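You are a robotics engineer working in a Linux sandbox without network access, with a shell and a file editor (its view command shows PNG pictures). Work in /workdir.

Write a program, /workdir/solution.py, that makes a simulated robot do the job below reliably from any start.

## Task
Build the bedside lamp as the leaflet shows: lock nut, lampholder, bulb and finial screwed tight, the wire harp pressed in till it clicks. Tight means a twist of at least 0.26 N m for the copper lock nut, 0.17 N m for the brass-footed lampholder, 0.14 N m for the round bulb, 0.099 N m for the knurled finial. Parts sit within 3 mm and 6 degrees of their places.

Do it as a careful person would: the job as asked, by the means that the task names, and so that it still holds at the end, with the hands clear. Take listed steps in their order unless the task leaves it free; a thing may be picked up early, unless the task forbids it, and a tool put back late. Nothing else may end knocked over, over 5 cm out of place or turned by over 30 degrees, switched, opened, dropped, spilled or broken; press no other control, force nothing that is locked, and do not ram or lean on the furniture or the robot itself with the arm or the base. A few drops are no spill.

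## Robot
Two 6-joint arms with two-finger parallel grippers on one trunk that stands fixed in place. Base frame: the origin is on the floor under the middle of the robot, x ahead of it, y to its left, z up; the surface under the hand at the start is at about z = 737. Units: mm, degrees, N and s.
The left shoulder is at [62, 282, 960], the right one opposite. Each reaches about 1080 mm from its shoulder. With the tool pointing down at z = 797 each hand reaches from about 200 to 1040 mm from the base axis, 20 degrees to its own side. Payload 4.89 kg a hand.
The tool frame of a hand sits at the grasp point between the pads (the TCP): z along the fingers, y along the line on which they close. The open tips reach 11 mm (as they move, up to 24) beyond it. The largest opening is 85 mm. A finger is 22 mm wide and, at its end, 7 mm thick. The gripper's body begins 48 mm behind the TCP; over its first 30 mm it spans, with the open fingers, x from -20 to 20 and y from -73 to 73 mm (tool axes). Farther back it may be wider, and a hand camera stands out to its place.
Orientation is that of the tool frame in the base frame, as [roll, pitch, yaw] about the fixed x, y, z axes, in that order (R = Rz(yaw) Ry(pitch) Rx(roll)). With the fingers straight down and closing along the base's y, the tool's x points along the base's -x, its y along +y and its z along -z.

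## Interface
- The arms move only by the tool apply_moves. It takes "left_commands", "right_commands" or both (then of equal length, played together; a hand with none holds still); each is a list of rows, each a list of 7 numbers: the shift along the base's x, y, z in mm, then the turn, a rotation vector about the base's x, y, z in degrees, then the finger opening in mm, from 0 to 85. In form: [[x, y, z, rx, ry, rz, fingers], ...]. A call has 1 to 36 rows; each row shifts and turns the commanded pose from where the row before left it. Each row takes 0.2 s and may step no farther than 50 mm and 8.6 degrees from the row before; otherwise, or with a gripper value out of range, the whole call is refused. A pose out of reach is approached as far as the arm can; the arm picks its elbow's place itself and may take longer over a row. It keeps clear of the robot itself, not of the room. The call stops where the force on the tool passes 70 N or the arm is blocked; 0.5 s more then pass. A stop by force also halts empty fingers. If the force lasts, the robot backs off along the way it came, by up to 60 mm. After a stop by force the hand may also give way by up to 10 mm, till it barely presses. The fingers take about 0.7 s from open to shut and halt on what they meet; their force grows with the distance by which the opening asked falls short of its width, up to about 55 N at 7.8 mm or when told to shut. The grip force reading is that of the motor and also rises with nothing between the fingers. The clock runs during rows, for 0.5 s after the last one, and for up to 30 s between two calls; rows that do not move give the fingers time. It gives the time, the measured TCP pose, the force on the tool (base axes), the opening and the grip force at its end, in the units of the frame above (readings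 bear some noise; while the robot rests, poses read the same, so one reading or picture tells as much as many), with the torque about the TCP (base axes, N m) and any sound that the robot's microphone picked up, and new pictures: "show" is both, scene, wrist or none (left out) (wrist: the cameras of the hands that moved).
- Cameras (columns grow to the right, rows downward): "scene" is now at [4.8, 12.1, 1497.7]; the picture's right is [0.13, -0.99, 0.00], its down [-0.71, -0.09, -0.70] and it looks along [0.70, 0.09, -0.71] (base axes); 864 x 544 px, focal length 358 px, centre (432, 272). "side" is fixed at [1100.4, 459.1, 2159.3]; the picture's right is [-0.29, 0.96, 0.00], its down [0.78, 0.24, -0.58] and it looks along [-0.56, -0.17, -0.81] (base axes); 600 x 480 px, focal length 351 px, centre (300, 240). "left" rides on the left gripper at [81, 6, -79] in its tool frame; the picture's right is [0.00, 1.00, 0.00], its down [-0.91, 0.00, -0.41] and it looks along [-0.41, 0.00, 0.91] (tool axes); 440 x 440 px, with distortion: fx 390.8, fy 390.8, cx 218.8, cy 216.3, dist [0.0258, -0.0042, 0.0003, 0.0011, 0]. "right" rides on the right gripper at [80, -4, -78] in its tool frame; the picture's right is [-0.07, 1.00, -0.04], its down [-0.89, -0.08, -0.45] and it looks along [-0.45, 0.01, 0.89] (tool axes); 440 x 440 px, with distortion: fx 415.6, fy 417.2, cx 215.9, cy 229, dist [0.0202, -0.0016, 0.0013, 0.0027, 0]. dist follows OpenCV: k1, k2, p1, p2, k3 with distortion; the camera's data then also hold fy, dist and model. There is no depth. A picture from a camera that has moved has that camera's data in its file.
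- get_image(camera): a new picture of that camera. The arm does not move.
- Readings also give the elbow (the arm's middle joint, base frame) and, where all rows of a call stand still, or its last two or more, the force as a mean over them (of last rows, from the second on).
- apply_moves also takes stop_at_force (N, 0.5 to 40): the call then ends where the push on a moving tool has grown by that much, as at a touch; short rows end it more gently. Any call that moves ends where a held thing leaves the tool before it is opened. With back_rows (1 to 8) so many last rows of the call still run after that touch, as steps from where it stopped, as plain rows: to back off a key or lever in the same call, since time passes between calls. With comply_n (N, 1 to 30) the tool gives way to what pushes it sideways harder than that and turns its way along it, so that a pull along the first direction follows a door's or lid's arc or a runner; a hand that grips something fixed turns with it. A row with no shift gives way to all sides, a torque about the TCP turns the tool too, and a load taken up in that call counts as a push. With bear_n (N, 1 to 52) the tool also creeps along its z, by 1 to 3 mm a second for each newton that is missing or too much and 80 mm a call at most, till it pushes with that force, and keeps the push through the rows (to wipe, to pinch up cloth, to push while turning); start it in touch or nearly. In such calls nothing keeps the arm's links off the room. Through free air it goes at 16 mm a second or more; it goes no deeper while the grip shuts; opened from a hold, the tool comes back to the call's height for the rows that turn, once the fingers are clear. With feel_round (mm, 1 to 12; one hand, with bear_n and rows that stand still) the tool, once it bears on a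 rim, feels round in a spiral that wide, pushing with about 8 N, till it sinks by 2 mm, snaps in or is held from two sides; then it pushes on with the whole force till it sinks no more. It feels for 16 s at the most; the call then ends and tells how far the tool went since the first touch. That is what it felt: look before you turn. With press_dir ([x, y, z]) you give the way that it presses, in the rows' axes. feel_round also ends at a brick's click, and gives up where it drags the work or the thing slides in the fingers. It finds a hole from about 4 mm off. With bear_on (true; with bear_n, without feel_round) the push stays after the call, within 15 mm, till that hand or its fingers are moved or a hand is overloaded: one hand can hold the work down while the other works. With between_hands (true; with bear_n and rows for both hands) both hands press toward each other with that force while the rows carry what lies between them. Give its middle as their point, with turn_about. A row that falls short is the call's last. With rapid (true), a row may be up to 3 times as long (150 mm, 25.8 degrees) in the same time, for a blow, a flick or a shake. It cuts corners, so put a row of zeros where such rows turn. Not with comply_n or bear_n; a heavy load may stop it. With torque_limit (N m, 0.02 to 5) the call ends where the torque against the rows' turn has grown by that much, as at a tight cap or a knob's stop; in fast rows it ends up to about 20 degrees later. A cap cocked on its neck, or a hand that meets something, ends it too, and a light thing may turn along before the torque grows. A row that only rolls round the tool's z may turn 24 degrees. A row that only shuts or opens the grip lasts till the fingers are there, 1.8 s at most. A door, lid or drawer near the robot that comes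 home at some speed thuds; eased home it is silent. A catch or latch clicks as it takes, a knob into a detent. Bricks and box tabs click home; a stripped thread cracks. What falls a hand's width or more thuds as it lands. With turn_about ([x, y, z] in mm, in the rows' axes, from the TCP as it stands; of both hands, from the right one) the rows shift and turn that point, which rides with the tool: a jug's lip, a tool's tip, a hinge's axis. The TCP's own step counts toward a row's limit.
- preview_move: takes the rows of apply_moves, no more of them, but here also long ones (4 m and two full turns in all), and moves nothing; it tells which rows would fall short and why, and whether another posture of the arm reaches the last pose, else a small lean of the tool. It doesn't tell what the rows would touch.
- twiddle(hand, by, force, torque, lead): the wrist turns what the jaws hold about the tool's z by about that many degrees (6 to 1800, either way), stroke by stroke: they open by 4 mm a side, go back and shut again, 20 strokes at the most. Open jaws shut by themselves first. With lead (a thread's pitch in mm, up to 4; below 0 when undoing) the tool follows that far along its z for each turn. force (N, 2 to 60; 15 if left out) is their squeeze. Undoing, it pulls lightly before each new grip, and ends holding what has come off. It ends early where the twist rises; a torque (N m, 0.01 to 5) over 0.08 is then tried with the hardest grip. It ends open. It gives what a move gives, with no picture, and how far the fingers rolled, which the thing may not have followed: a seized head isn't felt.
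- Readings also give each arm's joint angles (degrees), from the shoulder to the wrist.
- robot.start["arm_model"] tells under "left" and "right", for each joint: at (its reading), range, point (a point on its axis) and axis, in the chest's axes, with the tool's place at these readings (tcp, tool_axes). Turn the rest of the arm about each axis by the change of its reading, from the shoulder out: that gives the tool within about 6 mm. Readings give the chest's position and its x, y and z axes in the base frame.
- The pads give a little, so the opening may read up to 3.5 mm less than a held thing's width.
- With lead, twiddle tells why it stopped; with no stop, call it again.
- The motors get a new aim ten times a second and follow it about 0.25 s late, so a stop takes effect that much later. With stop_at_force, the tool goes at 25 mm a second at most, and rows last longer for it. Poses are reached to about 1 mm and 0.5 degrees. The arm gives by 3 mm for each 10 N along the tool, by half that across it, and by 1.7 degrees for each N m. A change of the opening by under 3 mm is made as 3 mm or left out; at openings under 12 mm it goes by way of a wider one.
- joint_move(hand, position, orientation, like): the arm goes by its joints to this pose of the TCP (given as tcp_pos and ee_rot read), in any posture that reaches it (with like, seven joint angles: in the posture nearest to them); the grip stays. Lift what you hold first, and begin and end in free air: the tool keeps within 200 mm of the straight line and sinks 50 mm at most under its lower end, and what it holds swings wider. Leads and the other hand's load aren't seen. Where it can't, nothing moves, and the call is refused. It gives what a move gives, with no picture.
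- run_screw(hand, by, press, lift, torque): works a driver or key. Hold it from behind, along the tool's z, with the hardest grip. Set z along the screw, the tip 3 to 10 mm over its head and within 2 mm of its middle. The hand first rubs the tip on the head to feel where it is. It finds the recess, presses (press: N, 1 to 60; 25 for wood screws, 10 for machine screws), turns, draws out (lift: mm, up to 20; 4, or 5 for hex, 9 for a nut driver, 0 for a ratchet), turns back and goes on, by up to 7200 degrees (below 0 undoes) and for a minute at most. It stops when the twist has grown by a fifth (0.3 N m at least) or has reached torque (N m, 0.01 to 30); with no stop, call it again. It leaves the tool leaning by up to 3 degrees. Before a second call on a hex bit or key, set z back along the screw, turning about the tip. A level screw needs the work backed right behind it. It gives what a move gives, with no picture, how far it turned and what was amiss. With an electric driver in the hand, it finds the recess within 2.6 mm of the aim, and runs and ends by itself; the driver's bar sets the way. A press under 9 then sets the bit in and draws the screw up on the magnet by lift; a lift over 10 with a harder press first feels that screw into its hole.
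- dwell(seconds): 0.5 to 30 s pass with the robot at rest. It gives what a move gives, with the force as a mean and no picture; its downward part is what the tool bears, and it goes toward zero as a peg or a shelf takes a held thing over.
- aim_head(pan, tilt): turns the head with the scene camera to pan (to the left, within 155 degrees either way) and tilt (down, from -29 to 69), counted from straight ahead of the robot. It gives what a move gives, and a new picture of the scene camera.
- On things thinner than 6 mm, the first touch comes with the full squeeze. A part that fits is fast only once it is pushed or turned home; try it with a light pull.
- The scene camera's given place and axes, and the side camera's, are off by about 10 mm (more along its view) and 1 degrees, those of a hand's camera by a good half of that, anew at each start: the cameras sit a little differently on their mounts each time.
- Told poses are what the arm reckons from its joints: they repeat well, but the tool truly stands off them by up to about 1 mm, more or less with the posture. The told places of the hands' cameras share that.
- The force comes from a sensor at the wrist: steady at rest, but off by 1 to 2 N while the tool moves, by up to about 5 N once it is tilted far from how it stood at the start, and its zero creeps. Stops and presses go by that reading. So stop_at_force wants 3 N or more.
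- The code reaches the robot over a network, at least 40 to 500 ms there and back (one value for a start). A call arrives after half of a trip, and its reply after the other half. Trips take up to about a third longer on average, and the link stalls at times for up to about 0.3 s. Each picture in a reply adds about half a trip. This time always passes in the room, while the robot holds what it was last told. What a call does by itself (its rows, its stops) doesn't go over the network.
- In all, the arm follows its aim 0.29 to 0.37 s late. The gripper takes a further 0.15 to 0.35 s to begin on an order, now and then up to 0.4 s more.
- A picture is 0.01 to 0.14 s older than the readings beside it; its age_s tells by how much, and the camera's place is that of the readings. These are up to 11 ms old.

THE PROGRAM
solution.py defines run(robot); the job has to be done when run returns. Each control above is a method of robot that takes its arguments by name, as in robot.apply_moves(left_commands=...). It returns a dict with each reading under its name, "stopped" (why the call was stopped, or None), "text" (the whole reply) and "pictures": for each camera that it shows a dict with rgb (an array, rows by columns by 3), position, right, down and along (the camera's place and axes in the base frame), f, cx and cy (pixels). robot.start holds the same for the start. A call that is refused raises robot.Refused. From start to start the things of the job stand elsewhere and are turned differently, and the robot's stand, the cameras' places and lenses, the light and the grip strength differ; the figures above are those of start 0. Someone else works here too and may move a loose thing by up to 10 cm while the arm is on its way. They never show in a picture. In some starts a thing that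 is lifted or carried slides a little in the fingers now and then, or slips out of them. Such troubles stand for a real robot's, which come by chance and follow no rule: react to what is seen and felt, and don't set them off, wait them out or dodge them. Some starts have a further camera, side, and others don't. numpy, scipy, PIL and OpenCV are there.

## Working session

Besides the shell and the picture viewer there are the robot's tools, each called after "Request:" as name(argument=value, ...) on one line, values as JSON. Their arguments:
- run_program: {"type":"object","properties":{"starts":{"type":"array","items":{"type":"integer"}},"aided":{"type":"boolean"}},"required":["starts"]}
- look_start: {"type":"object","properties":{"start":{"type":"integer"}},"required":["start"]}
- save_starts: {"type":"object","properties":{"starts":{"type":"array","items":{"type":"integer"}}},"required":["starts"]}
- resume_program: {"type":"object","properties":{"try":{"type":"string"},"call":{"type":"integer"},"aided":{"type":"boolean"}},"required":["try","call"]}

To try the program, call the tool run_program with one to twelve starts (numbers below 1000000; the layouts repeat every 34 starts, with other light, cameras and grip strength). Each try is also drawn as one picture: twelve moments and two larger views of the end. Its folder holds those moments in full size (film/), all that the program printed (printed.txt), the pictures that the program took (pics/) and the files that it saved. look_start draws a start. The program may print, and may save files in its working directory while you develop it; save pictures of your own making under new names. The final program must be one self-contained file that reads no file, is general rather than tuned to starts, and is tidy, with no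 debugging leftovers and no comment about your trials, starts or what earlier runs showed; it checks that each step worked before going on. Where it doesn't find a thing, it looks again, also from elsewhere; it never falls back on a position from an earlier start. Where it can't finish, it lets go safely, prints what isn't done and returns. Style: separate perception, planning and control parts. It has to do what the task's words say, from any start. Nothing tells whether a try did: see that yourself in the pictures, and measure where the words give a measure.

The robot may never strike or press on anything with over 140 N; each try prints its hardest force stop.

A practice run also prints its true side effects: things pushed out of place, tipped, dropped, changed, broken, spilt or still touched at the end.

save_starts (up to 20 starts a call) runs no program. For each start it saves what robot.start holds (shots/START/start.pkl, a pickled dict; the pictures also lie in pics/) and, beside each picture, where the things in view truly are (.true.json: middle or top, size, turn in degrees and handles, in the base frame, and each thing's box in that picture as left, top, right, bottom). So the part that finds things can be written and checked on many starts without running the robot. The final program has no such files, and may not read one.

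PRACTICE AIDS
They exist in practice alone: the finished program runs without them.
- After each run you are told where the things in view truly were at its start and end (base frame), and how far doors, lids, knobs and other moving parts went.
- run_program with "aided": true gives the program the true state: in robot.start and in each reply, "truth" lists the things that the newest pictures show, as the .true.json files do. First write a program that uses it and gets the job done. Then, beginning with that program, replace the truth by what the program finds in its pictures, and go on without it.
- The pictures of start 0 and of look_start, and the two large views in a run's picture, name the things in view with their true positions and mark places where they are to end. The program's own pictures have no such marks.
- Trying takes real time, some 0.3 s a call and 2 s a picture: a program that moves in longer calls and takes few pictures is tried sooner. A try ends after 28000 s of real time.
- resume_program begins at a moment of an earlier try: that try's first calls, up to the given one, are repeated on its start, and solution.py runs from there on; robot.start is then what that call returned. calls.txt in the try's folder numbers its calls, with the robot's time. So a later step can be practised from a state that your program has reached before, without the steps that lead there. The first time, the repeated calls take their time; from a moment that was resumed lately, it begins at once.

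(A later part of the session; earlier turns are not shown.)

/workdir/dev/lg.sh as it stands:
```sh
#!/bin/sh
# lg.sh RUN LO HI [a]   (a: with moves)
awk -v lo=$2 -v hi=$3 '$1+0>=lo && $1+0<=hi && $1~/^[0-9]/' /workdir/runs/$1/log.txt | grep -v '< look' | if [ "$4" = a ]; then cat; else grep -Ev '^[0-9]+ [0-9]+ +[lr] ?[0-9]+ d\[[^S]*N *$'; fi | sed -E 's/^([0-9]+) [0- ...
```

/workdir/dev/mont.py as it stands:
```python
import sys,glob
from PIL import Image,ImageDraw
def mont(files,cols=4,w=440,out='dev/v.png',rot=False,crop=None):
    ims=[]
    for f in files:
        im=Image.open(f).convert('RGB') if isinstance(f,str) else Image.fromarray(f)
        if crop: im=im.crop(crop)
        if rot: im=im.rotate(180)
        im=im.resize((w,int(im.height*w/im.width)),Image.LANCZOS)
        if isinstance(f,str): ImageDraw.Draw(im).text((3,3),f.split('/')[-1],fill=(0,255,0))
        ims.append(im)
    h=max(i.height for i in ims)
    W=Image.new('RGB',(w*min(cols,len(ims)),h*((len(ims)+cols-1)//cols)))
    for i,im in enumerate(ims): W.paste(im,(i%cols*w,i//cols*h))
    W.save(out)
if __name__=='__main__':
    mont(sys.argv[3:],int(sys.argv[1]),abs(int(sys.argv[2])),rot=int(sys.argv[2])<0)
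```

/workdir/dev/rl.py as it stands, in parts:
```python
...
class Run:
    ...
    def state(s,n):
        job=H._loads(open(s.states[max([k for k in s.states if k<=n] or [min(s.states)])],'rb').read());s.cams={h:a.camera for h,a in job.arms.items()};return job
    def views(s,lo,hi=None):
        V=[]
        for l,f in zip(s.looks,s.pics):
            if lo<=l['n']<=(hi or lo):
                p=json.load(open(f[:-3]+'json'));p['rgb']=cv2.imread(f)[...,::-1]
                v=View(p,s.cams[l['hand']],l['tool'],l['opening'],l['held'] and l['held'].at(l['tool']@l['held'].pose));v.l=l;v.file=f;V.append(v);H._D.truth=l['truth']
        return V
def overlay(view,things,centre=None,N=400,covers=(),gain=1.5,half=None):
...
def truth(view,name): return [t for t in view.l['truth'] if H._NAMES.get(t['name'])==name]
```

```bash
cd /workdir; sed -n 1,558p src/30_planning.py
```

```text
# ======================================================================================
# Planning
# ======================================================================================

FINGER_ROOM = 11  # by how much the fingers open beyond a part's width
HOVER = 45  # how far above a grasp the hand stops to look
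WORKING_REACH = 765  # from a shoulder, within which a hand can point straight down over the whole lamp
MOST_SKEW = 8  # of the fingers to a part that is to lie in them as planned
ROLL_LIMIT = 165  # how far the wrist is rolled either way


def parking(hand):
    return Pose(shoulder(hand) + [420, 40 * SIDES[hand], 130], tool_axes(0))


def nearer_hand(point):
    return min(SIDES, key=lambda hand: length(point - shoulder(hand)))


def other_hand(hand):
    return next(name for name in SIDES if name != hand)


def reach_of(spots):
    """Distances of spots from the nearer and from the farther shoulder."""
    return np.sort([length(spots[..., :2] - shoulder(hand)[:2]) for hand in SIDES], axis=0)


def gap_between(spheres, others):
    return (cdist(spheres[:, :3], others[:, :3]) - spheres[:, 3:] - others[:, 3]).min()


class Terrain:
    """A height map of the table. A hand that is clear of it can also come and go straight up."""

    CELL, ORIGIN, SIZE = 2.0, np.array([350.0, -650.0]), np.array([500, 750])
    MARGINS = (2, 4, 8, 14, 22, LINK_RADIUS + 6)  # the grades of clearance, and the one for the arm's links
    ROOMY = 3  # the grade wanted on the way

    def __init__(self, scene, *without):
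        self.table, self.waiting_arm = scene.table, scene.waiting_arm
        heights = np.full(self.SIZE, -1e3, 'f') if scene.surroundings is None else scene.surroundings.copy()
        for thing in scene.things(*without):
            np.maximum.at(heights, self.cells(thing.points), thing.points[:, 2].astype('f'))
        maps = []
        for inner, margin in zip((0, *self.MARGINS), self.MARGINS):
            size = 2 * round((margin - inner) / self.CELL) + 1
            heights = cv2.dilate(heights, cv2.getStructuringElement(cv2.MORPH_ELLIPSE, (size, size)))
            maps.append(heights + margin - 1.5)
        self.maps = np.dstack(maps)

    @classmethod
    def around(cls, bench):
        """The heights that are kept free for the neighbours' things."""
        spots = np.indices(cls.SIZE).transpose(1, 2, 0) * cls.CELL + cls.ORIGIN
        heights = neighbours_height(*((spots - bench.p[:2]) @ bench.R[:2, :2]).transpose(2, 0, 1))
        return np.where(heights > 0, heights + bench.p[2], -1e3).astype('f')

    def cells(self, points):
        return tuple(np.clip(((points[:, :2] - self.ORIGIN) / self.CELL).astype(int), 0, self.SIZE - 1).T)

    @cached_property
    def _distances(self):
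        return cv2.distanceTransform((self.maps[..., 0] < 0).astype(np.uint8), cv2.DIST_L2, 5) * self.CELL

    def room(self, spots):
        """The distance from each spot to the nearest thing."""
        return self._distances[self.cells(spots)]

    def grade(self, points):
        """How many of the margins all these points keep."""
        return (self.maps[self.cells(points)] < points[:, 2:]).all(0).sum()

    def clearance(self, stance, opening):
        """The grade of an arm's clearance; 0 if it touches."""
        fingers, body = stance.tool(finger_points(round(opening))), stance.tool(HAND_POINTS)
        lowest = min(fingers[:, 2].min(), body[:, 2].min() - 2.5, stance.links[:, 2].min() - self.MARGINS[-1])
        if lowest < self.table or self.grade(stance.links) < len(self.MARGINS):
            return 0
        return max(min(self.grade(fingers), self.grade(body) - 1), 0)

    def crowding(self, stance, outline):
        """How often the arm's links and these points of its hand come within the narrow margins."""
        points = stance.tool(outline)
        crowded = self.maps[self.cells(points)][:, :self.ROOMY] > points[:, 2:]
        return crowded.sum() + (points[:, 2] < self.table + 5).sum() + len(self.MARGINS) - self.grade(stance.links)

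    def cost(self, hand, tool, opening, rise=HOVER + 10):
        """How awkward it is to work at this pose and to come to it from above; infinite if it can't be done."""
        stance = posture(hand, tool)
        above = stance and posture(hand, tool.shifted(Z * rise))
        grade = above and self.clearance(stance, opening)
        if not grade or (self.waiting_arm and gap_between(above.spheres, self.waiting_arm.spheres) < 50):
            return np.inf
        joints = np.array([stance.joints, above.joints])
        spare = np.minimum(joints - JOINT_RANGE[:, 0], JOINT_RANGE[:, 1] - joints).min(0)
        return (40, 18, 7, 2, 0)[grade - 1] + np.maximum(14 - spare, 0).sum() + 0.02 * abs(stance.joints[5])


def way_points(hand, start, goal, table):
    """Poses by which a way from the start to the goal may lead."""
    poses = [parking(hand).shifted([90, -SIDES[hand] * inward, rise]) for inward, rise in ((50, 0), (220, 70))]
    for pose, other in ((start, goal), (goal, start)):
        poses += [pose.shifted(Z * rise) for rise in (20, 45, 80, 120, 160, 200, 250, 320, 390)
                  if pose.p[2] + rise < table + 500]
        inward = unit((shoulder(hand) * [1, 0.3, 1] - pose.p) * [1, 1, 0])
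        poses += [Pose(np.r_[(pose.p + inward * back)[:2], table + height], axes)
                  for back, height in ((-60, 260), (25, 150), (70, 220), (70, 350), (140, 280), (200, 400))
                  for axes in (pose.R, tool_axes(tool_yaw(pose)))]
        poses.append(Pose(np.r_[(pose.p + other.p)[:2] / 2, max(pose.p[2], other.p[2])], pose.R))
    return [pose for pose in poses if posture(hand, pose)]


def plan_route(terrain, hand, start, goal, opening, load, other_arm, roomy=True):
    """The legs of a short way between two poses that keeps clear of everything, or None.

    The load is given in the tool's frame, the other arm as spheres. Where it can, the way also keeps
    above parts that may have been moved unseen.
    """
    cargo = load.points[::max(1, len(load.points) // 500)] if load else np.zeros((1, 3))
    outline = np.vstack([cargo, finger_points(round(opening)), HAND_POINTS])

    def clear(stance):
        carried = stance.tool(cargo)
        grade = min(terrain.clearance(stance, opening), terrain.grade(carried) - 1)
        return grade >= terrain.ROOMY and carried[:, 2].min() > terrain.table + 70

    def squeezes_through(leg, stances):
        """Whether the leg is cramped only while it draws away from the start or nears the goal."""
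        crowding = np.array([terrain.crowding(stance, outline) for stance in stances])
        widest = crowding.argmin()
        leaving, arriving = np.diff(crowding[:widest + 1]), np.diff(crowding[widest:])
        return (crowding[widest] == 0 and (leaving <= 0).all() and (arriving >= 0).all()
                and (crowding[-1] == 0 or Leg(leg.end, goal).plumb))

    def passable(leg):
        stances = []
        for share in np.linspace(0, 1, int(leg.steps(14, 6) * (1 if roomy else 2)) + 2):
            stance = posture(hand, leg.at(share), slack=3 + 12 * (1 - share) * (leg.start is start))
            if not stance or (stances and abs(stance.joints - stances[-1].joints).max() > 60):
                return False
            if gap_between(stance.spheres, other_arm) < (0 if leg.plumb else 15):
                return False
            if roomy and not leg.plumb and not clear(stance):
                return False
            stances.append(stance)
        return roomy or leg.plumb or squeezes_through(leg, stances)

    def connect(a, b):
        direct = Leg(a, b)
        other_way_round = [] if direct.plumb else [Leg(a, b, direct.spin - np.copysign(360, direct.spin))]
        return next(filter(passable, [direct, *other_way_round]), None)

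    def effort(i, j):
        return Leg(nodes[i], nodes[j]).steps(1, 0.2) + 0.2 * length(nodes[i].p - nodes[j].p)

    nodes = [start, goal, *way_points(hand, start, goal, terrain.table)]
    ways = {0: []}
    remaining = [effort(i, 1) for i in range(len(nodes))]
    queue = [(effort(0, j) + remaining[j], 0, j) for j in range(1, len(nodes))]
    heapq.heapify(queue)
    while queue and 1 not in ways:
        total, i, j = heapq.heappop(queue)
        leg = j not in ways and connect(nodes[i], nodes[j])
        if leg:
            ways[j] = ways[i] + [leg]
            for k in set(range(len(nodes))) - set(ways):
                heapq.heappush(queue, (total - remaining[j] + 60 + effort(j, k) + remaining[k], j, k))
    if roomy and 1 not in ways:
        return plan_route(terrain, hand, start, goal, opening, load, other_arm, roomy=False)
    return ways.get(1)


@dataclass
class Grasp:
    """A way to take a part: where the tool closes, and how the part then lies in the tool's frame."""
    hand: str
    thing: Thing
    hold: Hold
    tool: Pose
    held: Thing
    skew: float = 0  # by how much the closing fingers turn the part
    cost: float = 0

    @property
    def width(self):
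        return self.hold.width * self.thing.scale

    @property
    def opening(self):
        skew, off_middle = np.radians(self.skew), abs(self.held.place(self.hold.ends.mean(0))[0])
        askew = self.width / np.cos(skew) + 2 * (PAD_HALF + off_middle) * np.tan(skew)
        return min(askew + FINGER_ROOM, 3 * self.thing.reach + FINGER_ROOM, WIDE_OPEN)

    @property
    def lean(self):
        """The angle between the hand and the part's axis."""
        return angle_between(self.held.pose.axis, -Z)

    @property
    def nudges(self):
        """Whether it is only good for getting the part out of a corner, as it may turn it or fail to hold it."""
        return self.skew > MOST_SKEW

    def tool_for(self, pose):
        """The tool pose that brings the part to this pose."""
        return pose @ self.held.pose.inverse


@dataclass
class Move:
    """A grasp, and where to set the part down if it can't go straight on the lamp."""
    grasp: Grasp
    goal: Pose = None


PAD_ACROSS, PAD_DEPTHS = np.arange(-10, 10.1, 1), np.arange(1, 20, 0.5)
PAD_SPOTS = np.array([(x, 0, -depth) for x in PAD_ACROSS for depth in PAD_DEPTHS])


def place_pads(thing, hold, axes, table):
    """The tool pose that lays most of the hold well inside the pads, and how firm that is (0 to 1).

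    The pads stay off the table and off the rest of the part, and above its underside so that it can be set down.
    """
    centre, half = thing.place(hold.ends.mean(0)), hold.width * thing.scale / 2
    contact = PAD_SPOTS[:, None] + (thing.place(np.linspace(*hold.ends, 9)) - centre) @ axes
    firmness = np.sqrt(np.clip(np.minimum(PAD_HALF - abs(contact[..., 0]), -contact[..., 2]) / 6, 0, 1)).mean(1)
    outside = half + FINGER_ROOM / 2 + PAD_THICK
    corners = np.array([(x, y, 0) for x in (-PAD_HALF, PAD_HALF) for y in (-outside, outside)])
    corners = centre + (corners - PAD_SPOTS[:, None]) @ axes.T
    underside = -2.5 if thing.kind.perches and thing.lying else 1.3
    allowed = (corners[..., 2].min(1) > table + 1.3) & (((corners - thing.pose.p) @ thing.pose.axis).min(1) > underside)
    x, y, z = ((thing.points[length(thing.points - centre) < outside + 25] - centre) @ axes).T
    swept = (abs(y) > half + 2) & (abs(y) < outside + 7)
    under_pad = abs(x[swept] + PAD_ACROSS[:, None]) < PAD_HALF + 1.5
    allowed &= (PAD_DEPTHS < np.where(under_pad, z[swept], 99).min(1, initial=99)[:, None] - 1.3).ravel()
    best = np.argmax((firmness - 0.003 * length(PAD_SPOTS)) * allowed)
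    return Pose(centre - axes @ (PAD_SPOTS[best] + Z * fingertip(2 * half)), axes), firmness[best] * allowed[best]


def make_grasp(hand, thing, hold, axes, table, most_skew=90):
    """The grasp with the hand in these axes, or None if the pads get no good hold."""
    start, end = thing.place(hold.ends)
    squared = end - start - axes[:, 1] * (axes[:, 1] @ (end - start))
    skew = angle_between(end - start, squared) if length(squared) > 1 else 90
    if skew > (60 if thing.rolled else most_skew):
        return None
    swivel = turn(Z * (bearing(squared) - bearing(end - start))) if skew > MOST_SKEW else swing(end - start, squared)
    settled = thing if thing.rolled else thing.at(thing.pose.turned(swivel, (start + end) / 2))
    tool, firmness = place_pads(settled, hold, axes, table)
    held = thing.at(tool.inverse @ settled.pose)
    behind_fingers = held.place(Z * hold.ends[0, 2])[0] < -15
    cost = hold.cost + 60 * (1 - firmness) + 50 * abs(axes[2, 1]) + 0.4 * skew + 30 * behind_fingers
    return Grasp(hand, thing, hold, tool, held, 0 if thing.rolled else skew, cost) if firmness > 0.3 else None


def regrasp(grasp, thing, table):
    """The same grasp on the part as it has been seen since, or None."""
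    if thing.pose.axis @ grasp.thing.pose.axis < 0:
        thing = thing.flipped()
    column = 2 if thing.lying else 0
    spin = bearing(thing.pose.R[:, column]) - bearing(grasp.thing.pose.R[:, column])
    return make_grasp(grasp.hand, thing, grasp.hold, turn(Z * spin) @ grasp.tool.R, table)


def lies_over(upper, lower):
    """Whether lifting the lower thing would lift or push the upper one."""
    if length(upper.middle - lower.middle) > upper.reach + lower.reach or upper.middle[2] < lower.middle[2]:
        return False
    a, b = upper.points[::len(upper.points) // 600 + 1], lower.points[::len(lower.points) // 2000 + 1]
    return ((cdist(a[:, :2], b[:, :2]) < 1.5) & (a[:, 2:] > b[:, 2] + 3)).any(1).mean() > 0.04


def plan_grasps(scene, thing, hands=tuple(SIDES), cramped=False):
    """The best grasp for each hand and each way the part can lie in it, the best first.

    Only for a part that is hemmed in are hands tried that close askew.
    """
    if any(lies_over(other, thing) for other in scene.loose if other is not thing):
        return []
    terrain, best = Terrain(scene, thing), {}
    askew = cramped and thing.lying
    yaws = bearing(thing.pose.R[:, 2 if thing.lying else 0]) + np.arange(0, 360, 7.5 if cramped else 15)
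    for yaw, tilt, side in itertools.product(yaws, range(-60, 56, 5), (0, -10, 10, -20, 20) if askew else (0,)):
        axes = turn(heading(yaw) * side) @ tool_axes(yaw, tilt)
        reaching = [hand for hand in hands if posture(hand, Pose(thing.handle - 20 * axes[:, 2], axes), slack=15)]
        for hold in thing.kind.holds if reaching else ():
            grasp = make_grasp(None, thing, hold, axes, scene.table, 78 if askew and not side else MOST_SKEW)
            for hand in reaching if grasp else ():
                lie = np.round(grasp.held.pose.R[:, 0 if thing.kind.period else 2:] * 12)
                key = (hand, hold, grasp.nudges, *lie.ravel())
                openings = np.linspace(grasp.opening, grasp.width, 4 if grasp.nudges else 1)
                cost = grasp.cost + max(terrain.cost(hand, grasp.tool, opening) for opening in openings)
                cost += 60 * sum(Leg(tool, grasp.tool).steps(15, 25) < 1 for tool in scene.fumbled)
                if cost < (best[key].cost if key in best else np.inf):
                    best[key] = replace(grasp, hand=hand, cost=cost)
    grasps = sorted(best.values(), key=lambda grasp: grasp.cost)
    if not grasps and not cramped:
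        return plan_grasps(scene, thing, hands, cramped=True)
    return [grasp for grasp in grasps if not grasp.nudges] or grasps[:1]


def saddle_heading(scene):
    """The heading of the saddle at which the hand that brings the harp can lean in the harp's plane."""
    return bearing(scene.lamp.pose.p - shoulder(nearer_hand(scene.block.middle)) * [1, 0.7, 1])


def plan_seating(scene, terrain, step, grasp):
    """The best heading of the part on the lamp, with its cost."""
    kind = step.kind
    rise = (scene.lamp.shape.height - step.landing) * scene.scale + 25
    options = []
    for yaw in {'harp': (0, 180), 'shade': range(30, 360, 60)}.get(kind.name, range(0, 360, 15)):
        pose = scene.on_lamp(kind, step.landing, yaw).pose
        tool = grasp.tool_for(pose)
        cost = terrain.cost(grasp.hand, tool.shifted(Z * 2), grasp.width + FINGER_ROOM, rise)
        if kind.name == 'saddle':
            cost += 0.4 * abs(wrap(bearing(pose.R[:, 0]) - saddle_heading(scene), 180))
        if kind.perches and cost < np.inf:
            cost += 5 * max(wound(grasp.hand, tool) - 40, 0)
        options.append((cost, yaw))
    return min(options)


def wound(hand, tool):
    """How far the wrist is rolled in the sense that tightens."""
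    return -SIDES[hand] * posture(hand, tool, slack=180).joints[5]


def plan_mounting(scene, step, grasps):
    """The best of the grasps with which the part can go straight on the lamp, or None."""
    terrain = Terrain(scene, grasps[0].thing)
    least, best = np.inf, None
    for grasp in grasps:
        if grasp.cost < least and grasp.lean < step.kind.most_lean:
            cost = grasp.cost + plan_seating(scene, terrain, step, grasp)[0] + 0.1 * grasp.lean
            least, best = min((least, best), (cost, Move(grasp)), key=first)
    return best


def table_spots(scene, inset):
    """A grid of spots that lie so far inside the mat."""
    lines = [np.arange(low + inset, high - inset, 10.0) for low, high in MAT.T]
    return scene.bench(list(itertools.product(*lines, [0])))


def free_spots(scene, terrain, hand, radius, count=8):
    """Roomy spots off the lamp's way that this hand and the one nearer to the lamp can reach; the best first."""
    spots = table_spots(scene, 45)
    lane = np.linspace(scene.lamp.pose.p, scene.lamp.pose.p if scene.site is None else scene.site, 16)
    room = np.minimum(terrain.room(spots), cdist(spots, lane).min(1) - FOOT_RADIUS) - radius
    builder = nearer_hand(lane[-1])
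    to_builder = length((spots - shoulder(builder))[:, :2])
    merit = (np.minimum(room, 70) - 0.6 * np.maximum(to_builder - 840, 0)
             - 0.15 * np.maximum(reach_of(spots)[1] - 880, 0) - 0.8 * np.maximum(190 - length(spots - lane[-1]), 0))

    def trouble(name, spot):
        return min(75, *(terrain.cost(name, Pose(spot + Z * 26, tool_axes(yaw)), 35) for yaw in range(0, 360, 60)))

    chosen = []
    for i in sorted(np.flatnonzero(room > 12), key=lambda k: -merit[k]):
        if all(length(spots[i] - other) > 40 for _, other in chosen):
            chosen.append((trouble(builder, spots[i]) + 2 * trouble(hand, spots[i]) - merit[i], spots[i]))
    return [spot for _, spot in sorted(chosen, key=first)[:count]]


def plan_set_down(terrain, spots, grasp, axes):
    """Poses in which the part can be set down tilted as in these axes, with their costs, the best first."""
    options = []
    for yaw in range(0, 360, 20):
        pose = grasp.held.at(Pose(R=turn(Z * yaw) @ axes)).resting(np.zeros(3)).pose
        for rank, spot in enumerate(spots):
            cost = terrain.cost(grasp.hand, grasp.tool_for(pose.shifted(spot + Z * 2)), grasp.width + FINGER_ROOM)
            options.append((cost + 2 * rank + 0.01 * abs(wrap(yaw)), pose.shifted(spot)))
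    return sorted((option for option in options if option[0] < np.inf), key=first)


def plan_turning(scene, grasps):
    """A move that leaves the part nearer to upright, or None.

    A lying part is stood up, leaning so little that it rocks upright; an inverted one is laid on its side.
    """
    thing = grasps[0].thing
    terrain = Terrain(scene, thing)
    spots = {hand: free_spots(scene, terrain, hand, thing.reach, 5) for hand in SIDES}
    least, best = np.inf, None
    for tilt, grasp in itertools.product((0, 8, 16, 24) if thing.tilt < 135 else (85,), grasps):
        up = grasp.held.pose.axis
        own = grasp.cost + (tilt if thing.tilt < 135 else 0)
        if own < least and abs(up[1]) < 0.2 and tilt < grasp.lean < tilt + 76:
            axes = swing(turn(unit(np.cross(up, -Z)) * tilt) @ up, Z) @ grasp.held.pose.R
            for cost, goal in plan_set_down(terrain, spots[grasp.hand], grasp, axes)[:1]:
                least, best = min((least, best), (own + cost, Move(grasp, goal)), key=first)
    return best


def plan_shifting(scene, grasps, suits=lambda scene, part: True):
    """A move that takes the part, lying as it does, to a free spot and a heading that suit, or None."""
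    for hand in dict.fromkeys(grasp.hand for grasp in grasps):
        for grasp in [grasp for grasp in grasps if grasp.hand == hand][:2]:
            thing, tried = grasp.thing, []
            terrain = Terrain(scene, thing)
            spots = free_spots(scene, terrain, hand, length(thing.footprint[:, 0] - thing.middle[:2]).max())
            for _, goal in plan_set_down(terrain, spots, grasp, thing.pose.R):
                if len(tried) < 8 and all(length(goal.p - other.p) > 90 or (
                        thing.lying and angle_between(goal.axis, other.axis) > 50) for other in tried):
                    tried.append(goal)
                    after, part = copy.copy(scene), thing.at(goal)
                    after.swap(thing, part)
                    if grasp.nudges or suits(after, part):
                        return Move(grasp, goal)
    return None


def plan_part(scene, step, thing):
    """The next move that brings a part nearer to its place on the lamp, or None."""
    def progress(state, grasps):
        if not grasps or grasps[0].nudges:
            return None
        turnable = thing.kind.stands and thing.tilt > 40
        return plan_mounting(state, step, grasps) or (plan_turning(state, grasps) if turnable else None)

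    grasps = plan_grasps(scene, thing)
    return progress(scene, grasps) or plan_shifting(
        scene, grasps, lambda state, part: progress(state, plan_grasps(state, part)))


def plan_harp_aside(scene, harp, thing):
    """How one hand can hold the harp out of the way while the other fetches a part from beside it.

    Gives the harp's move and the part's, or None.
    """
    without = copy.copy(scene)
    without.swap(harp, None)
    terrain = Terrain(without)
    for hand in sorted(SIDES, key=lambda name: length(thing.middle - shoulder(name))):
        helper = other_hand(hand)
        without.waiting_arm = None
        if not plan_grasps(without, thing, [hand]):
            continue
        spots = sorted(free_spots(without, terrain, helper, 10, 20), key=lambda spot: -SIDES[helper] * spot[1])
        for grasp in plan_grasps(scene, harp, [helper])[:2]:
            for _, goal in plan_set_down(terrain, [spot + Z * 6 for spot in spots[:6]], grasp, harp.pose.R)[:12:3]:
                without.waiting_arm = posture(helper, grasp.tool_for(goal), slack=5)
                waiting = copy.copy(without)
                waiting.swap(None, harp.at(goal))
                move = plan_shifting(waiting, plan_grasps(waiting, thing, [hand]))
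                if move:
                    return Move(grasp, goal), move
    return None


def neighbours(scene, thing):
    """The parts that may be in the way of a hand that takes this one, the nearest first."""
    gaps = [(length(other.middle - thing.middle) - other.reach, other) for other in scene.loose if other is not thing]
    return [other for gap, other in sorted(gaps, key=first) if gap < 110]


def shut_in(scene, step):
    """The parts that a hand could hardly take any more once this step's part is on the lamp."""
    def cut_off(thing):
        grasps = plan_grasps(after, thing)
        if length(level(thing.middle - scene.lamp.pose.p)) < 190:
            return sum(not grasp.nudges for grasp in grasps) < 3
        return not grasps and plan_grasps(scene, thing)

    if step.seat < SADDLE_SEAT:
        return []
    after = copy.copy(scene)
    axes = scene.lamp.pose.R if scene.lamp.kind.period else turn(Z * saddle_heading(scene))
    after.lamp, after.loose = scene.lamp_with(step.kind, step.seat, axes), []
    return [thing for thing in scene.loose if thing.kind.name not in (step.kind.name, 'harp') and cut_off(thing)]


def plan_site(scene):
    """A spot for the lamp within a hand's working reach, and the parts that are in the way; or None, []."""
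    lamp, radius = scene.lamp, FOOT_RADIUS * scene.scale
    parts = [thing for thing in scene.loose if thing.kind.name != 'harp']
    fixtures = Terrain(scene, lamp, *parts)
    spots = table_spots(scene, radius + 5) if scene.site is None else scene.site[None]
    options = [(np.inf, None, [])]
    for spot, near, far in zip(spots, *reach_of(spots)):
        lane = np.linspace(lamp.pose.p, spot, 24)
        room = fixtures.room(lane) - radius
        if near < WORKING_REACH - 8 and far < 960 and room[-1] > 25 and room.min() > min(6, room[0] - 2):
            gaps = {part: cdist(lane[:, :2], part.footprint[:, 0]).min(1) - radius for part in parts}
            in_way = [part for part, gap in gaps.items() if gap.min() < min(8, gap[0] - 1)
                      or gap[-1] < (65 if part.lying or part.kind.perches or part.kind.name == 'saddle' else 28)]
            cost = 0.4 * max(far - 850, 0) + 0.1 * length(spot - lamp.pose.p) + 0.5 * max(60 - room[-1], 0)
            options.append((cost + sum(25 + part.reach for part in in_way), spot, in_way))
    return min(options, key=first)[1:]


def plan_sliding(scene, site):
    """The grasp on the lamp's rod with which it can be taken straight to the site, or None."""
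    terrain, way = Terrain(scene, scene.lamp), (site - scene.lamp.pose.p) * [1, 1, 0]
    options = [(grasp.cost + 0.2 * grasp.lean + max(terrain.cost(grasp.hand, grasp.tool.shifted(way * share), grasp.opening)
                                                    for share in (0.25, 0.5, 0.75, 1)), grasp)
               for grasp in plan_grasps(scene, scene.lamp)]
    return min([(np.inf, None), *options], key=first)[1]


def plan_screwing(scene, part):
    """The grasp from straight above with which a part on the lamp is turned, with the wrist rolled to its middle."""
    hand = nearer_hand(part.middle)
    axes = tool_axes(wound(hand, Pose(part.handle + Z * 15, tool_axes(0))))
    return make_grasp(hand, part, part.kind.holds[0], axes, scene.table)


def plan_sightings(scene, grasp, part):
    """Two poses, to either side, from which the hand that holds the part over the lamp sees the lamp's top."""
    top = scene.lamp.place(Z * scene.lamp.shape.height)
    over = grasp.tool_for(Pose(top + Z * 25, part.pose.R))
    ahead, aside = heading(tool_yaw(over)), heading(tool_yaw(over) + 90)
    poses = []
    for side in (-1, 1):
        options = [(angle_between(pose.inverse(top) - HAND_CAMERA, HAND_GAZE) - 0.6 * across + 0.1 * abs(along), pose)
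                   for across, along in itertools.product((42, 25, 0), (-25, 0, 25, 50))
                   for pose in [over.shifted(aside * side * across + ahead * along)]
                   if posture(grasp.hand, pose) and posture(grasp.hand, pose.shifted(Z * 15))]
        poses.append(min(options, key=first, default=(0, over))[1])
    return poses


def plan_looks(scene, target, distance, tilts, count):
    """Viewpoints of one hand on a target that lie well apart, as (hand, poses)."""
    terrain, hand = Terrain(scene), nearer_hand(target)
    chosen = []
    for more, tilt, yaw in itertools.product((0, 30, 70, 140), tilts, (0, -35, 35, -70, 70, -110, 110, -145, 145)):
        axes = tool_axes(bearing(target - shoulder(hand)) + yaw, tilt)
        pose = Pose(target - axes @ (HAND_CAMERA + (distance + more) * HAND_GAZE), axes)
        stance = pose.p[2] > scene.table + 110 and posture(hand, pose)
        apart = all(length(pose(HAND_CAMERA) - other(HAND_CAMERA)) > 70 for other in chosen)
        if stance and apart and len(chosen) < count and terrain.clearance(stance, WIDE_OPEN) > terrain.ROOMY:
            chosen.append(pose)
    return hand, chosen


def survey_poses(hand, height):
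    """Two rows of poses that look down on the hand's half of the table, then three that look across it."""
    side = SIDES[hand]
    rows = [(680, 50, -20, -9), (690, 195, 10, -10), (690, 345, -10, -10),
            (825, 345, -15, 0), (810, 195, 10, 0), (770, 65, -15, 3),
            (790, 290, -45, 25), (715, 40, 0, 30), (740, -30, 32, 18)]
    poses = []
    for x, y, yaw, tilt in rows:
        pose = Pose((x + 15 * side * (y < 100), 85 + side * y, height), tool_axes(side * yaw, tilt))
        poses += [nearer for back in range(0, 120, 15) for nearer in [pose.shifted(-X * back)] if posture(hand, nearer)][:1]
    return poses


def search_spots(scene):
    """Spots all over the kit's part of the bench."""
    lines = [np.linspace(low + 70, high - 100, count) for (low, high), count in zip(OWN_BENCH.T, (3, 5))]
    return scene.bench([(x, y, 0) for y in lines[1] for x in lines[0]])
```

```bash
cd /workdir; W=200 dev/lg.sh 028_start65 60 200 | head -90; cat dev/rl.py
```

```text
62 < find barrel 0.61 barrel mid[991.2 70.7 758.3] tilt0.0 dir0 ERR[-0.8 -0.3 0.3] Ttilt0 Tyaw-97.0
62 < survey table 744.7 scale 1.011
62 > build =========== cup
62 < plan_site [755 192.1 745.1] ['nut', 'bulb']
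62 < plan_part right cup tool [661 281.5 768.7] ax[35.6 9.5 -43.9] yaw-165.0 lean40 cost38 held[11.5 0 21.8] goal None
62 > take right cup tool [661 281.5 768.7] ax[35.6 9.5 -43.9] yaw-165.0 lean40 cost38 held[11.5 0 21.8]
66 < track cup backing 0.81 hue 0.91 moved[0.6 0.3 0.2] turned[0 0 0]
66 < sight_resting cup mid[666.7 283.2 750.9] tilt0.0 dir0 ERR[-0.3 0.2 0.9] Ttilt0 Tyaw154.0
70 > put_on 
71 r22 d[157.6 -115.4 171.3 0 0 15] g0.0 -> [819.4 166.4 985.1] F[-1 0.7 -0.2] Tz-0.09 w42.8 1.2N STOP:row 22 (right held thing left the tool; the c heard: thud
71 !!SNAG in put_on stopped in row 22 (right hand): the held thing left the tool; the commanded pose is now the measured one
71 > put_back 
73 > build =========== cup
81 < find cup 0.85 cup mid[884 155.3 750.7] tilt180.0 dir0 ERR[-1 0.3 0.7] Ttilt180 Tyaw-125.0
81 < plan_site [695.3 276 745.1] ['nut']
81 < plan_part None
81 > make_room 
81 > take right harp tool [893.9 52.4 879.8] ax[17.9 40.1 -36.8] yaw-114.1 lean51 cost1 held[93.7 0 91.8]
85 < track harp backing 0.65 hue 0.74 moved[1.4 1.9 0] turned[0 0 0.8]
85 < sight_resting harp mid[898.7 64.7 817.9] tilt1.4 dir-83 ERR[0.7 1.7 1.9] Ttilt1 Tyaw-84.0
90 > take left cup tool [882 156.8 767.5] ax[-7.9 6.1 -56.4] yaw-37.5 lean170 cost56 held[4.3 -0 10.1]
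93 < track cup backing 0.80 hue 0.84 moved[1 -1.2 0.8] turned[0 0 0]
93 < sight_resting cup mid[885 154.1 751.5] tilt180.0 dir0 ERR[-0 -0.9 1.5] Ttilt180 Tyaw-125.0
97 > set_down 
100 < track cup backing 0.80 hue 0.97 moved[0.7 0.5 0.9] turned[-0.1 -0.2 -0]
100 < locate_held backing 0.81 moved[0.7 0.5 0.9] turned[-0.1 -0.3 -0]
100 < sight_load cup mid[631.9 276.2 780] tilt179.7 dir-140 ERR[-2.1 0.2 1] Ttilt180 Tyaw95.0
102 l15 d[0 0 -29 0 0 0] g0.0 stop4 -> [634.5 275.9 768] F[0.2 -0.2 0.4] Tz-0.05 w56.7 84.1N STOP:row 14 (left touch
105 < track cup backing 0.90 hue 0.96 moved[0.6 -0.1 -0] turned[0 0 0]
105 < sight_resting cup mid[632.9 276.2 750.8] tilt179.9 dir-140 ERR[-1.1 0.2 0.8] Ttilt180 Tyaw95.0
105 > put_back 
109 < track harp backing 0.74 hue 0.75 moved[4.1 0.4 1.8] turned[1.4 -0 1]
109 < locate_held backing 0.74 moved[3.5 0.4 2.6] turned[1.4 0 1]
109 < sight_load harp mid[898.4 64.6 852.3] tilt1.4 dir-85 ERR[1.4 1.6 2.3] Ttilt1 Tyaw-85.0
109 > enter [897 64.6 776.3] ax[1.4 0.1 57.3] yaw-83.3
112 < enter at [0.2 -0.2 -6.4]
113 r12 d[0 0 -23.4 0 0 0] g0.0 stop4 -> [896.6 54.5 884.8] F[-1.3 0.2 -1.1] Tz-0.13 w18.0 86.8N STOP:row 12 (right touch
113 < lower True over 0.6
116 < track harp backing 0.68 hue 0.76 moved[-0.4 -1.6 -0] turned[-0 -0 -0.4]
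116 < sight_resting harp mid[898.3 63.3 818.4] tilt1.4 dir-84 ERR[0.3 0.3 2.4] Ttilt2 Tyaw-84.0
116 < plan_part right cup tool [630.3 275 768.6] ax[21.9 10.3 -51.9] yaw-154.8 lean155 cost12 held[2.4 -0 11.9] goal [674 -76.8 773.2] ax[-28.5 49.4 5] yaw-132.0
116 > take right cup tool [630.3 275 768.6] ax[21.9 10.3 -51.9] yaw-154.8 lean155 cost12 held[2.4 -0 11.9]
119 < track cup backing 0.85 hue 0.91 moved[0.9 0.1 0.4] turned[0 0 0]
119 < sight_resting cup mid[633.7 276.3 751.2] tilt179.9 dir-140 ERR[-0.3 0.3 1.2] Ttilt180 Tyaw95.0
123 > set_down 
126 < track cup backing 0.66 hue 0.90 moved[0.1 0.4 -0.1] turned[-0.1 -0.1 0.1]
126 < locate_held backing 0.67 moved[-0.2 0.4 0.3] turned[-0.1 -0.5 0]
126 < sight_load cup mid[671.3 -71 803.9] tilt85.4 dir120 ERR[1.3 -0 1.9] Ttilt85 Tyaw32.0
128 r15 d[0 0 -29 0 0 0] g0.0 stop4 -> [680.3 -87.5 773.1] F[-2.1 -0.8 -1.4] Tz-0.38 w54.2 84.0N STOP:row 13 (right touch
131 < track cup backing -0.00 hue 0.64 moved[1.3 9.5 -0.1] turned[1.5 -0.9 2.3]
131 < sight_resting None
138 < find cup 0.76 cup mid[651.4 -39.6 750.9] tilt0.0 dir0 ERR[1.4 0.4 0.9] Ttilt180 Tyaw16.0
138 < plan_part right cup tool [646.7 -40.9 768.5] ax[35.6 9.5 -43.9] yaw-165.0 lean40 cost34 held[11.5 -0 21.3] goal None
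138 > take right cup tool [646.7 -40.9 768.5] ax[35.6 9.5 -43.9] yaw-165.0 lean40 cost34 held[11.5 -0 21.3]
141 < track cup backing 0.41 hue 0.83 moved[1.7 0.3 0.4] turned[0 0 0]
141 < sight_resting cup mid[653.1 -39.4 751.3] tilt0.0 dir0 ERR[3.1 0.6 1.3] Ttilt180 Tyaw16.0
145 > put_on 
149 < track cup backing 0.69 hue 0.75 moved[0.3 0 -1.6] turned[-0.3 3.4 0.3]
149 < locate_held backing 0.68 moved[-0.7 0.1 -0.4] turned[-0.3 3.1 0.3]
149 < sight_load cup mid[781.5 242.4 967.7] tilt3.1 dir15 ERR[2.5 1.4 2.7] Ttilt180 Tyaw31.0
149 < track foot backing 0.78 hue 0.79 moved[1.1 0.2 -0] turned[0 0 0]
149 < locate_lamp 0.78 moved[1.1 0.2 -0] foot mid[803.8 205.6 840.3] tilt0.0 dir0 ERR[0.8 -0.4 0.3] Ttilt0 Tyaw-78.0
150 > enter [803.8 205.6 936.1] ax[0 0 57.3] yaw15.0
153 r 9 d[0 0 -8 0 0 0] g0.0 stop4 -> [797.8 202.8 961.4] F[-0.8 -0.2 0.1] Tz0.01 w53.9 82.7N STOP:row 5 (right touch
156 < enter at [1.6 -0.1 -3.6]
157 r36 d[0 0 -161.2 0 0 0] g0.0 stop4 -> [800.1 203 936.6] F[-0.8 1 -1.7] Tz-0.08 w53.9 82.6N STOP:row 6 (right touch
160 r36 d[0 0 -147 0 0 0] g0.0 stop4 -> [800.9 203.2 792.6] F[-0.3 0.7 0.2] Tz-0.03 w53.9 83.2N STOP:row 36 (right touch
163 r 7 d[0 0 -5.7 0 0 0] g0.0 stop4 -> [801.1 203.3 792.6] F[-1.5 0.5 0.6] Tz-0.04 w53.9 82.5N STOP:row 4 (right touch
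166 r 7 d[0 0 -5.7 0 0 0] g0.0 stop4 -> [801 202.7 792.6] F[-0.8 0.4 0.6] Tz-0.02 w53.9 83.1N STOP:row 5 (right touch
166 < lower True over 3.2
169 < find_on_lamp 0.75 over seat 4.7 cup mid[803.3 204.6 777.5] tilt0.2 dir-0 ERR[-0.7 -0.4 5.5] Ttilt180 Tyaw31.0
169 > check_lamp 
177 < track foot backing 0.71 hue 0.65 moved[-0.9 -0.4 -0.1] turned[0 0 0]
177 < locate_lamp 0.71 moved[-0.9 -0.4 -0.1] foot mid[802.9 205.2 840.2] tilt0.0 dir0 ERR[-0.1 -0.8 0.2] Ttilt0 Tyaw-78.0
177 < find_on_lamp 0.83 over seat 3.8 cup mid[802.9 204.8 776.5] tilt0.5 dir-0 ERR[-1.1 -0.2 4.5] Ttilt180 Tyaw31.0
177 !!SNAG in put_on the cup does not sit in its place
177 > sweep 
"""load a hooked run: R=Run('017_start40'); R.views(lo,hi), R.state(n)"""
import sys,glob,os,json,time,re
sys.path.insert(0,'/workdir/dev')
from mont import mont
_src=''.join(open(f).read() for f in sorted(glob.glob('/workdir/src/*.py')))+open('/workdir/dev/hooks.py').read()
open(f'/tmp/hk{os.getpid()}.py','w').write(_src);os.replace(f'/tmp/hk{os.getpid()}.py','/workdir/dev/hooked.py')
from hooked import *
import hooked as H
cv2.setNumThreads(1)
np.set_printoptions(suppress=True,precision=2,linewidth=170)
class Run:
    def __init__(s,name):
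        s.dir=glob.glob(f'/workdir/runs/{name}')[0];s.name=s.dir.split('/')[-1];s.looks=H._loads(open(s.dir+'/looks.pk','rb').read())
        s.pics=sorted((f for f in glob.glob(s.dir+'/pics/*.png') if '/000_' not in f),key=lambda f:int(f.split('/')[-1].split('_')[0]))
        s.states={int(re.search(r'state(\d+)',f).group(1)):f for f in glob.glob(s.dir+'/state*.pk')}
        s.cams={h:Camera() for h in SIDES}
    def state(s,n):
        job=H._loads(open(s.states[max([k for k in s.states if k<=n] or [min(s.states)])],'rb').read());s.cams={h:a.camera for h,a in job.arms.items()};return job
    def views(s,lo,hi=None):
        V=[]
        for l,f in zip(s.looks,s.pics):
            if lo<=l['n']<=(hi or lo):
                p=json.load(open(f[:-3]+'json'));p['rgb']=cv2.imread(f)[...,::-1]
                v=View(p,s.cams[l['hand']],l['tool'],l['opening'],l['held'] and l['held'].at(l['tool']@l['held'].pose));v.l=l;v.file=f;V.append(v);H._D.truth=l['truth']
        return V
def overlay(view,things,centre=None,N=400,covers=(),gain=1.5,half=None):
    th=things[0] if things else None;px,d=view.project((th.middle if centre is None else np.array(centre,float))[None]);half=(half or th.reach*1.15)*view.focal[0]/d[0];z=N/2/half
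    M=np.array([[-z,0,N/2+z*px[0,0]],[0,-z,N/2+z*px[0,1]]])
    im=cv2.warpAffine(view.rgb,M,(N,N),flags=cv2.INTER_CUBIC);im=np.clip(255*(im/255.)**(1/gain),0,255).astype('u1')
    for t,c in zip(things,itertools.cycle([(255,0,255),(0,255,0),(0,128,255)])):
        for p in Outline(t,view,covers).pixels@M[:,:2].T+M[:,2]:
            u,v=int(round(p[0])),int(round(p[1]))
            if 0<u<N-1 and 0<v<N-1: im[v-1:v+1,u-1:u+1]=c
    return im
def truth(view,name): return [t for t in view.l['truth'] if H._NAMES.get(t['name'])==name]
```

```bash
cd /workdir; W=160 dev/lg.sh 028_start65 177 420 | grep -E "SNAG|plan_part|find|> (take|build|make_room)" | head -40; cat > dev/t1.py <<'E'
from rl import *
R=Run('028_start65'); job=R.state(138); sc=job.scene
ims=[]
for lo,hi in ((74,81),(132,141),(146,149),(169,177)):
    V=R.views(lo,hi)
    for v in V[:4]:
        t=truth(v,'cup')
        if not t: continue
        t=t[0]; c=np.array(t.get('middle',t.get('top')))
        ims.append(overlay(v,[],centre=c,half=40,N=260))
print(t)
mont(ims,5,260)
E
dev/py dev/t1.py
```

```text
177 < find_on_lamp 0.83 over seat 3.8 cup mid[802.9 204.8 776.5] tilt0.5 dir-0 ERR[-1.1 -0.2 4.5] Ttilt180 Tyaw31.0
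177 !!SNAG in put_on the cup does not sit in its place
219 > build =========== cup
219 < plan_part left cup tool [796.3 204.8 793.7] ax[40.5 -0 -40.5] yaw180.0 lean45 cost41 held[11.7 0 21.1] goal None
219 > take left cup tool [796.3 204.8 793.7] ax[40.5 -0 -40.5] yaw180.0 lean45 cost41 held[11.7 0 21.1]
264 < find_on_lamp 0.72 over seat 4.4 cup mid[801.5 205.3 776.9] tilt0.0 dir-0 ERR[-1.5 0.3 4.9] Ttilt180 Tyaw33.0
272 < find_on_lamp 0.83 over seat 3.8 cup mid[802.5 205.2 776.5] tilt0.5 dir-0 ERR[-0.5 0.2 4.5] Ttilt180 Tyaw33.0
272 !!SNAG in put_on the cup does not sit in its place
272 > build =========== cup
272 < plan_part left cup tool [795.9 205.2 793.7] ax[40.5 -0 -40.5] yaw180.0 lean45 cost41 held[11.7 0 21.1] goal None
272 > take left cup tool [795.9 205.2 793.7] ax[40.5 -0 -40.5] yaw180.0 lean45 cost41 held[11.7 0 21.1]
321 < find_on_lamp 0.74 over seat 4.3 cup mid[802.1 204.8 776.8] tilt0.0 dir-0 ERR[-1.9 -0.2 4.8] Ttilt180 Tyaw34.0
329 < find_on_lamp 0.83 over seat 3.8 cup mid[803.1 204.8 776.4] tilt0.5 dir0 ERR[-0.9 -0.2 4.4] Ttilt180 Tyaw34.0
329 !!SNAG in put_on the cup does not sit in its place
329 > build =========== cup
329 < plan_part left cup tool [796.5 204.8 793.5] ax[40.5 0 -40.5] yaw-180.0 lean45 cost41 held[11.7 -0 21.1] goal None
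329 > take left cup tool [796.5 204.8 793.5] ax[40.5 0 -40.5] yaw-180.0 lean45 cost41 held[11.7 -0 21.1]
372 < find_on_lamp 0.74 over seat 4.2 cup mid[801.9 205.9 776.8] tilt0.0 dir-0 ERR[-1.1 -0.1 4.8] Ttilt180 Tyaw35.0
380 < find_on_lamp 0.83 over seat 3.6 cup mid[803.1 205.6 776.2] tilt0.4 dir-0 ERR[0.1 -0.4 4.2] Ttilt180 Tyaw35.0
380 !!SNAG in put_on the cup does not sit in its place
418 > build =========== cup
418 < plan_part left cup tool [796.5 205.6 793.3] ax[40.5 -0 -40.5] yaw180.0 lean45 cost41 held[11.7 -0 21.1] goal None
418 > take left cup tool [796.5 205.6 793.3] ax[40.5 -0 -40.5] yaw180.0 lean45 cost41 held[11.7 -0 21.1]Traceback (most recent call last):
  File "/workdir/dev/t1.py", line 10, in <module>
    ims.append(overlay(v,[],centre=c,half=40,N=260))
               ~~~~~~~^^^^^^^^^^^^^^^^^^^^^^^^^^^^^
  File "/workdir/dev/rl.py", line 27, in overlay
    th=things[0] if things else None;px,d=view.project((th.middle if centre is None else np.array(centre,float))[None]);half=(half or th.reach*1.15)*view.focal[0]/d[0];z=N/2/half
                                          ~~~~~~~~~~~~^^^^^^^^^^^^^^^^^^^^^^^^^^^^^^^^^^^^^^^^^^^^^^^^^^^^^^^^^^^^^^^^^
  File "/workdir/dev/hooked.py", line 597, in project
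    x, y = (local[:, :2] / np.maximum(local[:, 2:], 5)).T
            ~~~~~^^^^^^^
IndexError: too many indices for array: array is 1-dimensional, but 2 were indexed
```

View /workdir/dev/v.png

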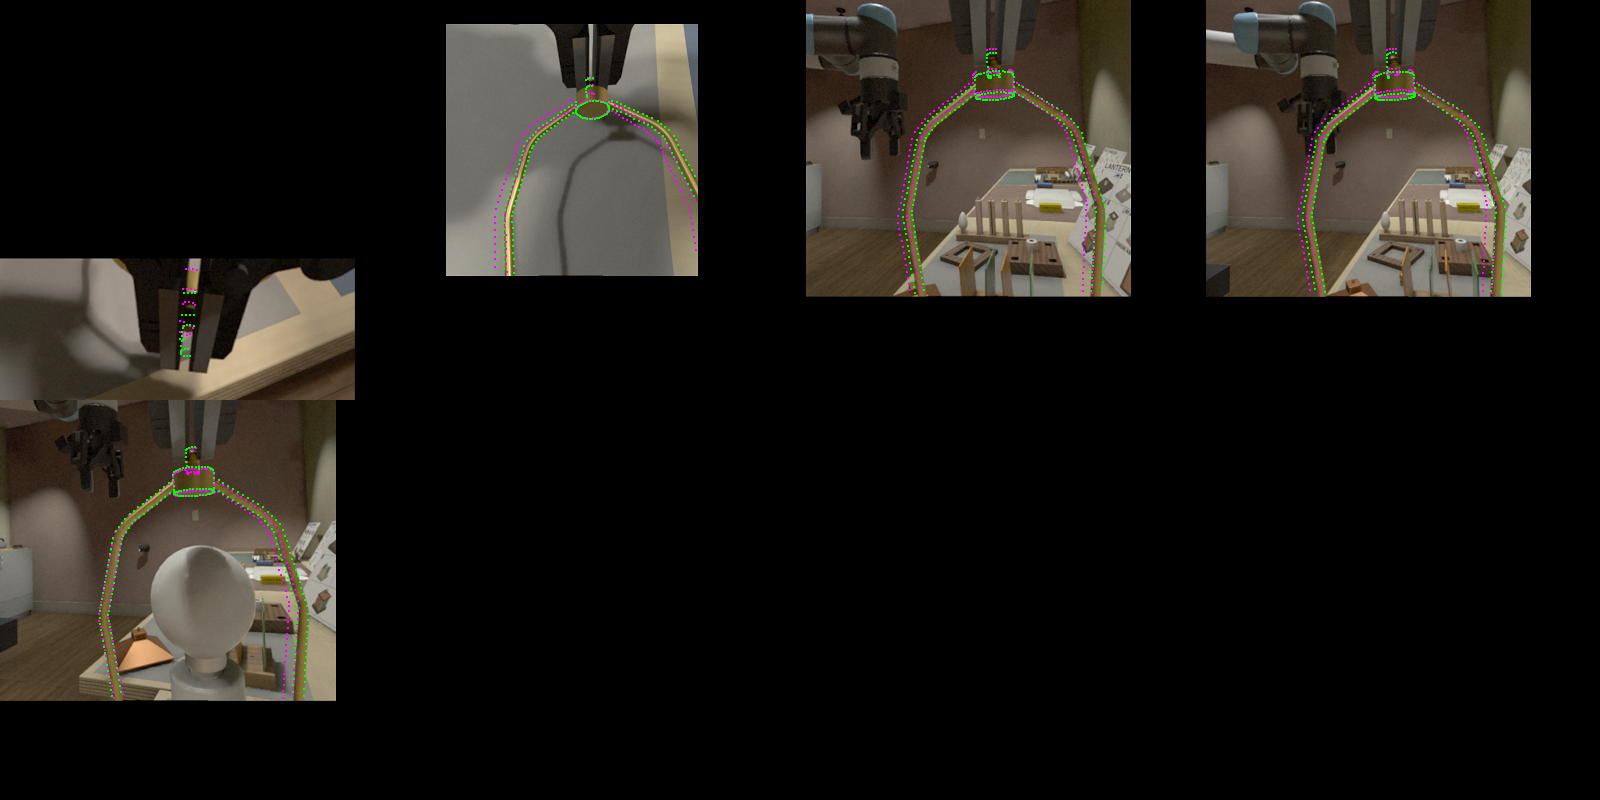

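```bash
cd /workdir; grep -n "def _cmp" -A22 dev/hooks.py
```

```text
13:def _cmp(th):
14-    if th is None: return 'None'
15-    s=f'{th.kind.name} mid{th.middle} tilt{th.tilt:.1f} dir{bearing(th.pose.R[:,2 if th.lying else 0]):.0f}'
16-    c=[t for t in _D.truth if _NAMES.get(t['name'])==th.kind.name]
17-    if c:
18-        t=min(c,key=lambda t:length(np.array(t['centre'])-th.middle))
19-        s+=f" ERR{th.middle-t['centre']} Ttilt{t.get('tilt')} Tyaw{t.get('yaw')}"
20-    return s
21-class _Rob:
22-    def __init__(s,r): s._r=r; s.start=r.start; s.Refused=r.Refused
23-    def __getattr__(s,name):
24-        f=getattr(s._r,name)
25-        def call(**k):
26-            try: r=f(**k)
27-            except Exception as e:
28-                _log('REFUSED',name,e,k); raise
29-            _D.n+=1; _D.clock=r.get('clock',_D.clock)
30-            if name=='get_image': _D.truth=r.get('truth') or []
31-            else:
32-                hs=[h for h in SIDES if h+'_commands' in k] or [k.get('hand','left')]
33-                for h in hs:
34-                    rows=np.array(k.get(h+'_commands',[[0]*7])); o={a:b for a,b in k.items() if 'commands' not in a}
35-                    x=[l for l in r['text'].splitlines() if any(w in l for w in('heard','reach','short','slid'))]
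```

```bash
cd /workdir; sed -i "s/t.get('middle',t.get('top'))/t['centre']/" dev/t1.py; dev/py dev/t1.py
```

```text
{'name': 'brass foot cup', 'centre': [804.0, 205.0, 772.0], 'size': [57.0, 54.0, 12.0], 'yaw': 31.0, 'tilt': 180, 'foot_top_z': [766.0, 778.0]}
```

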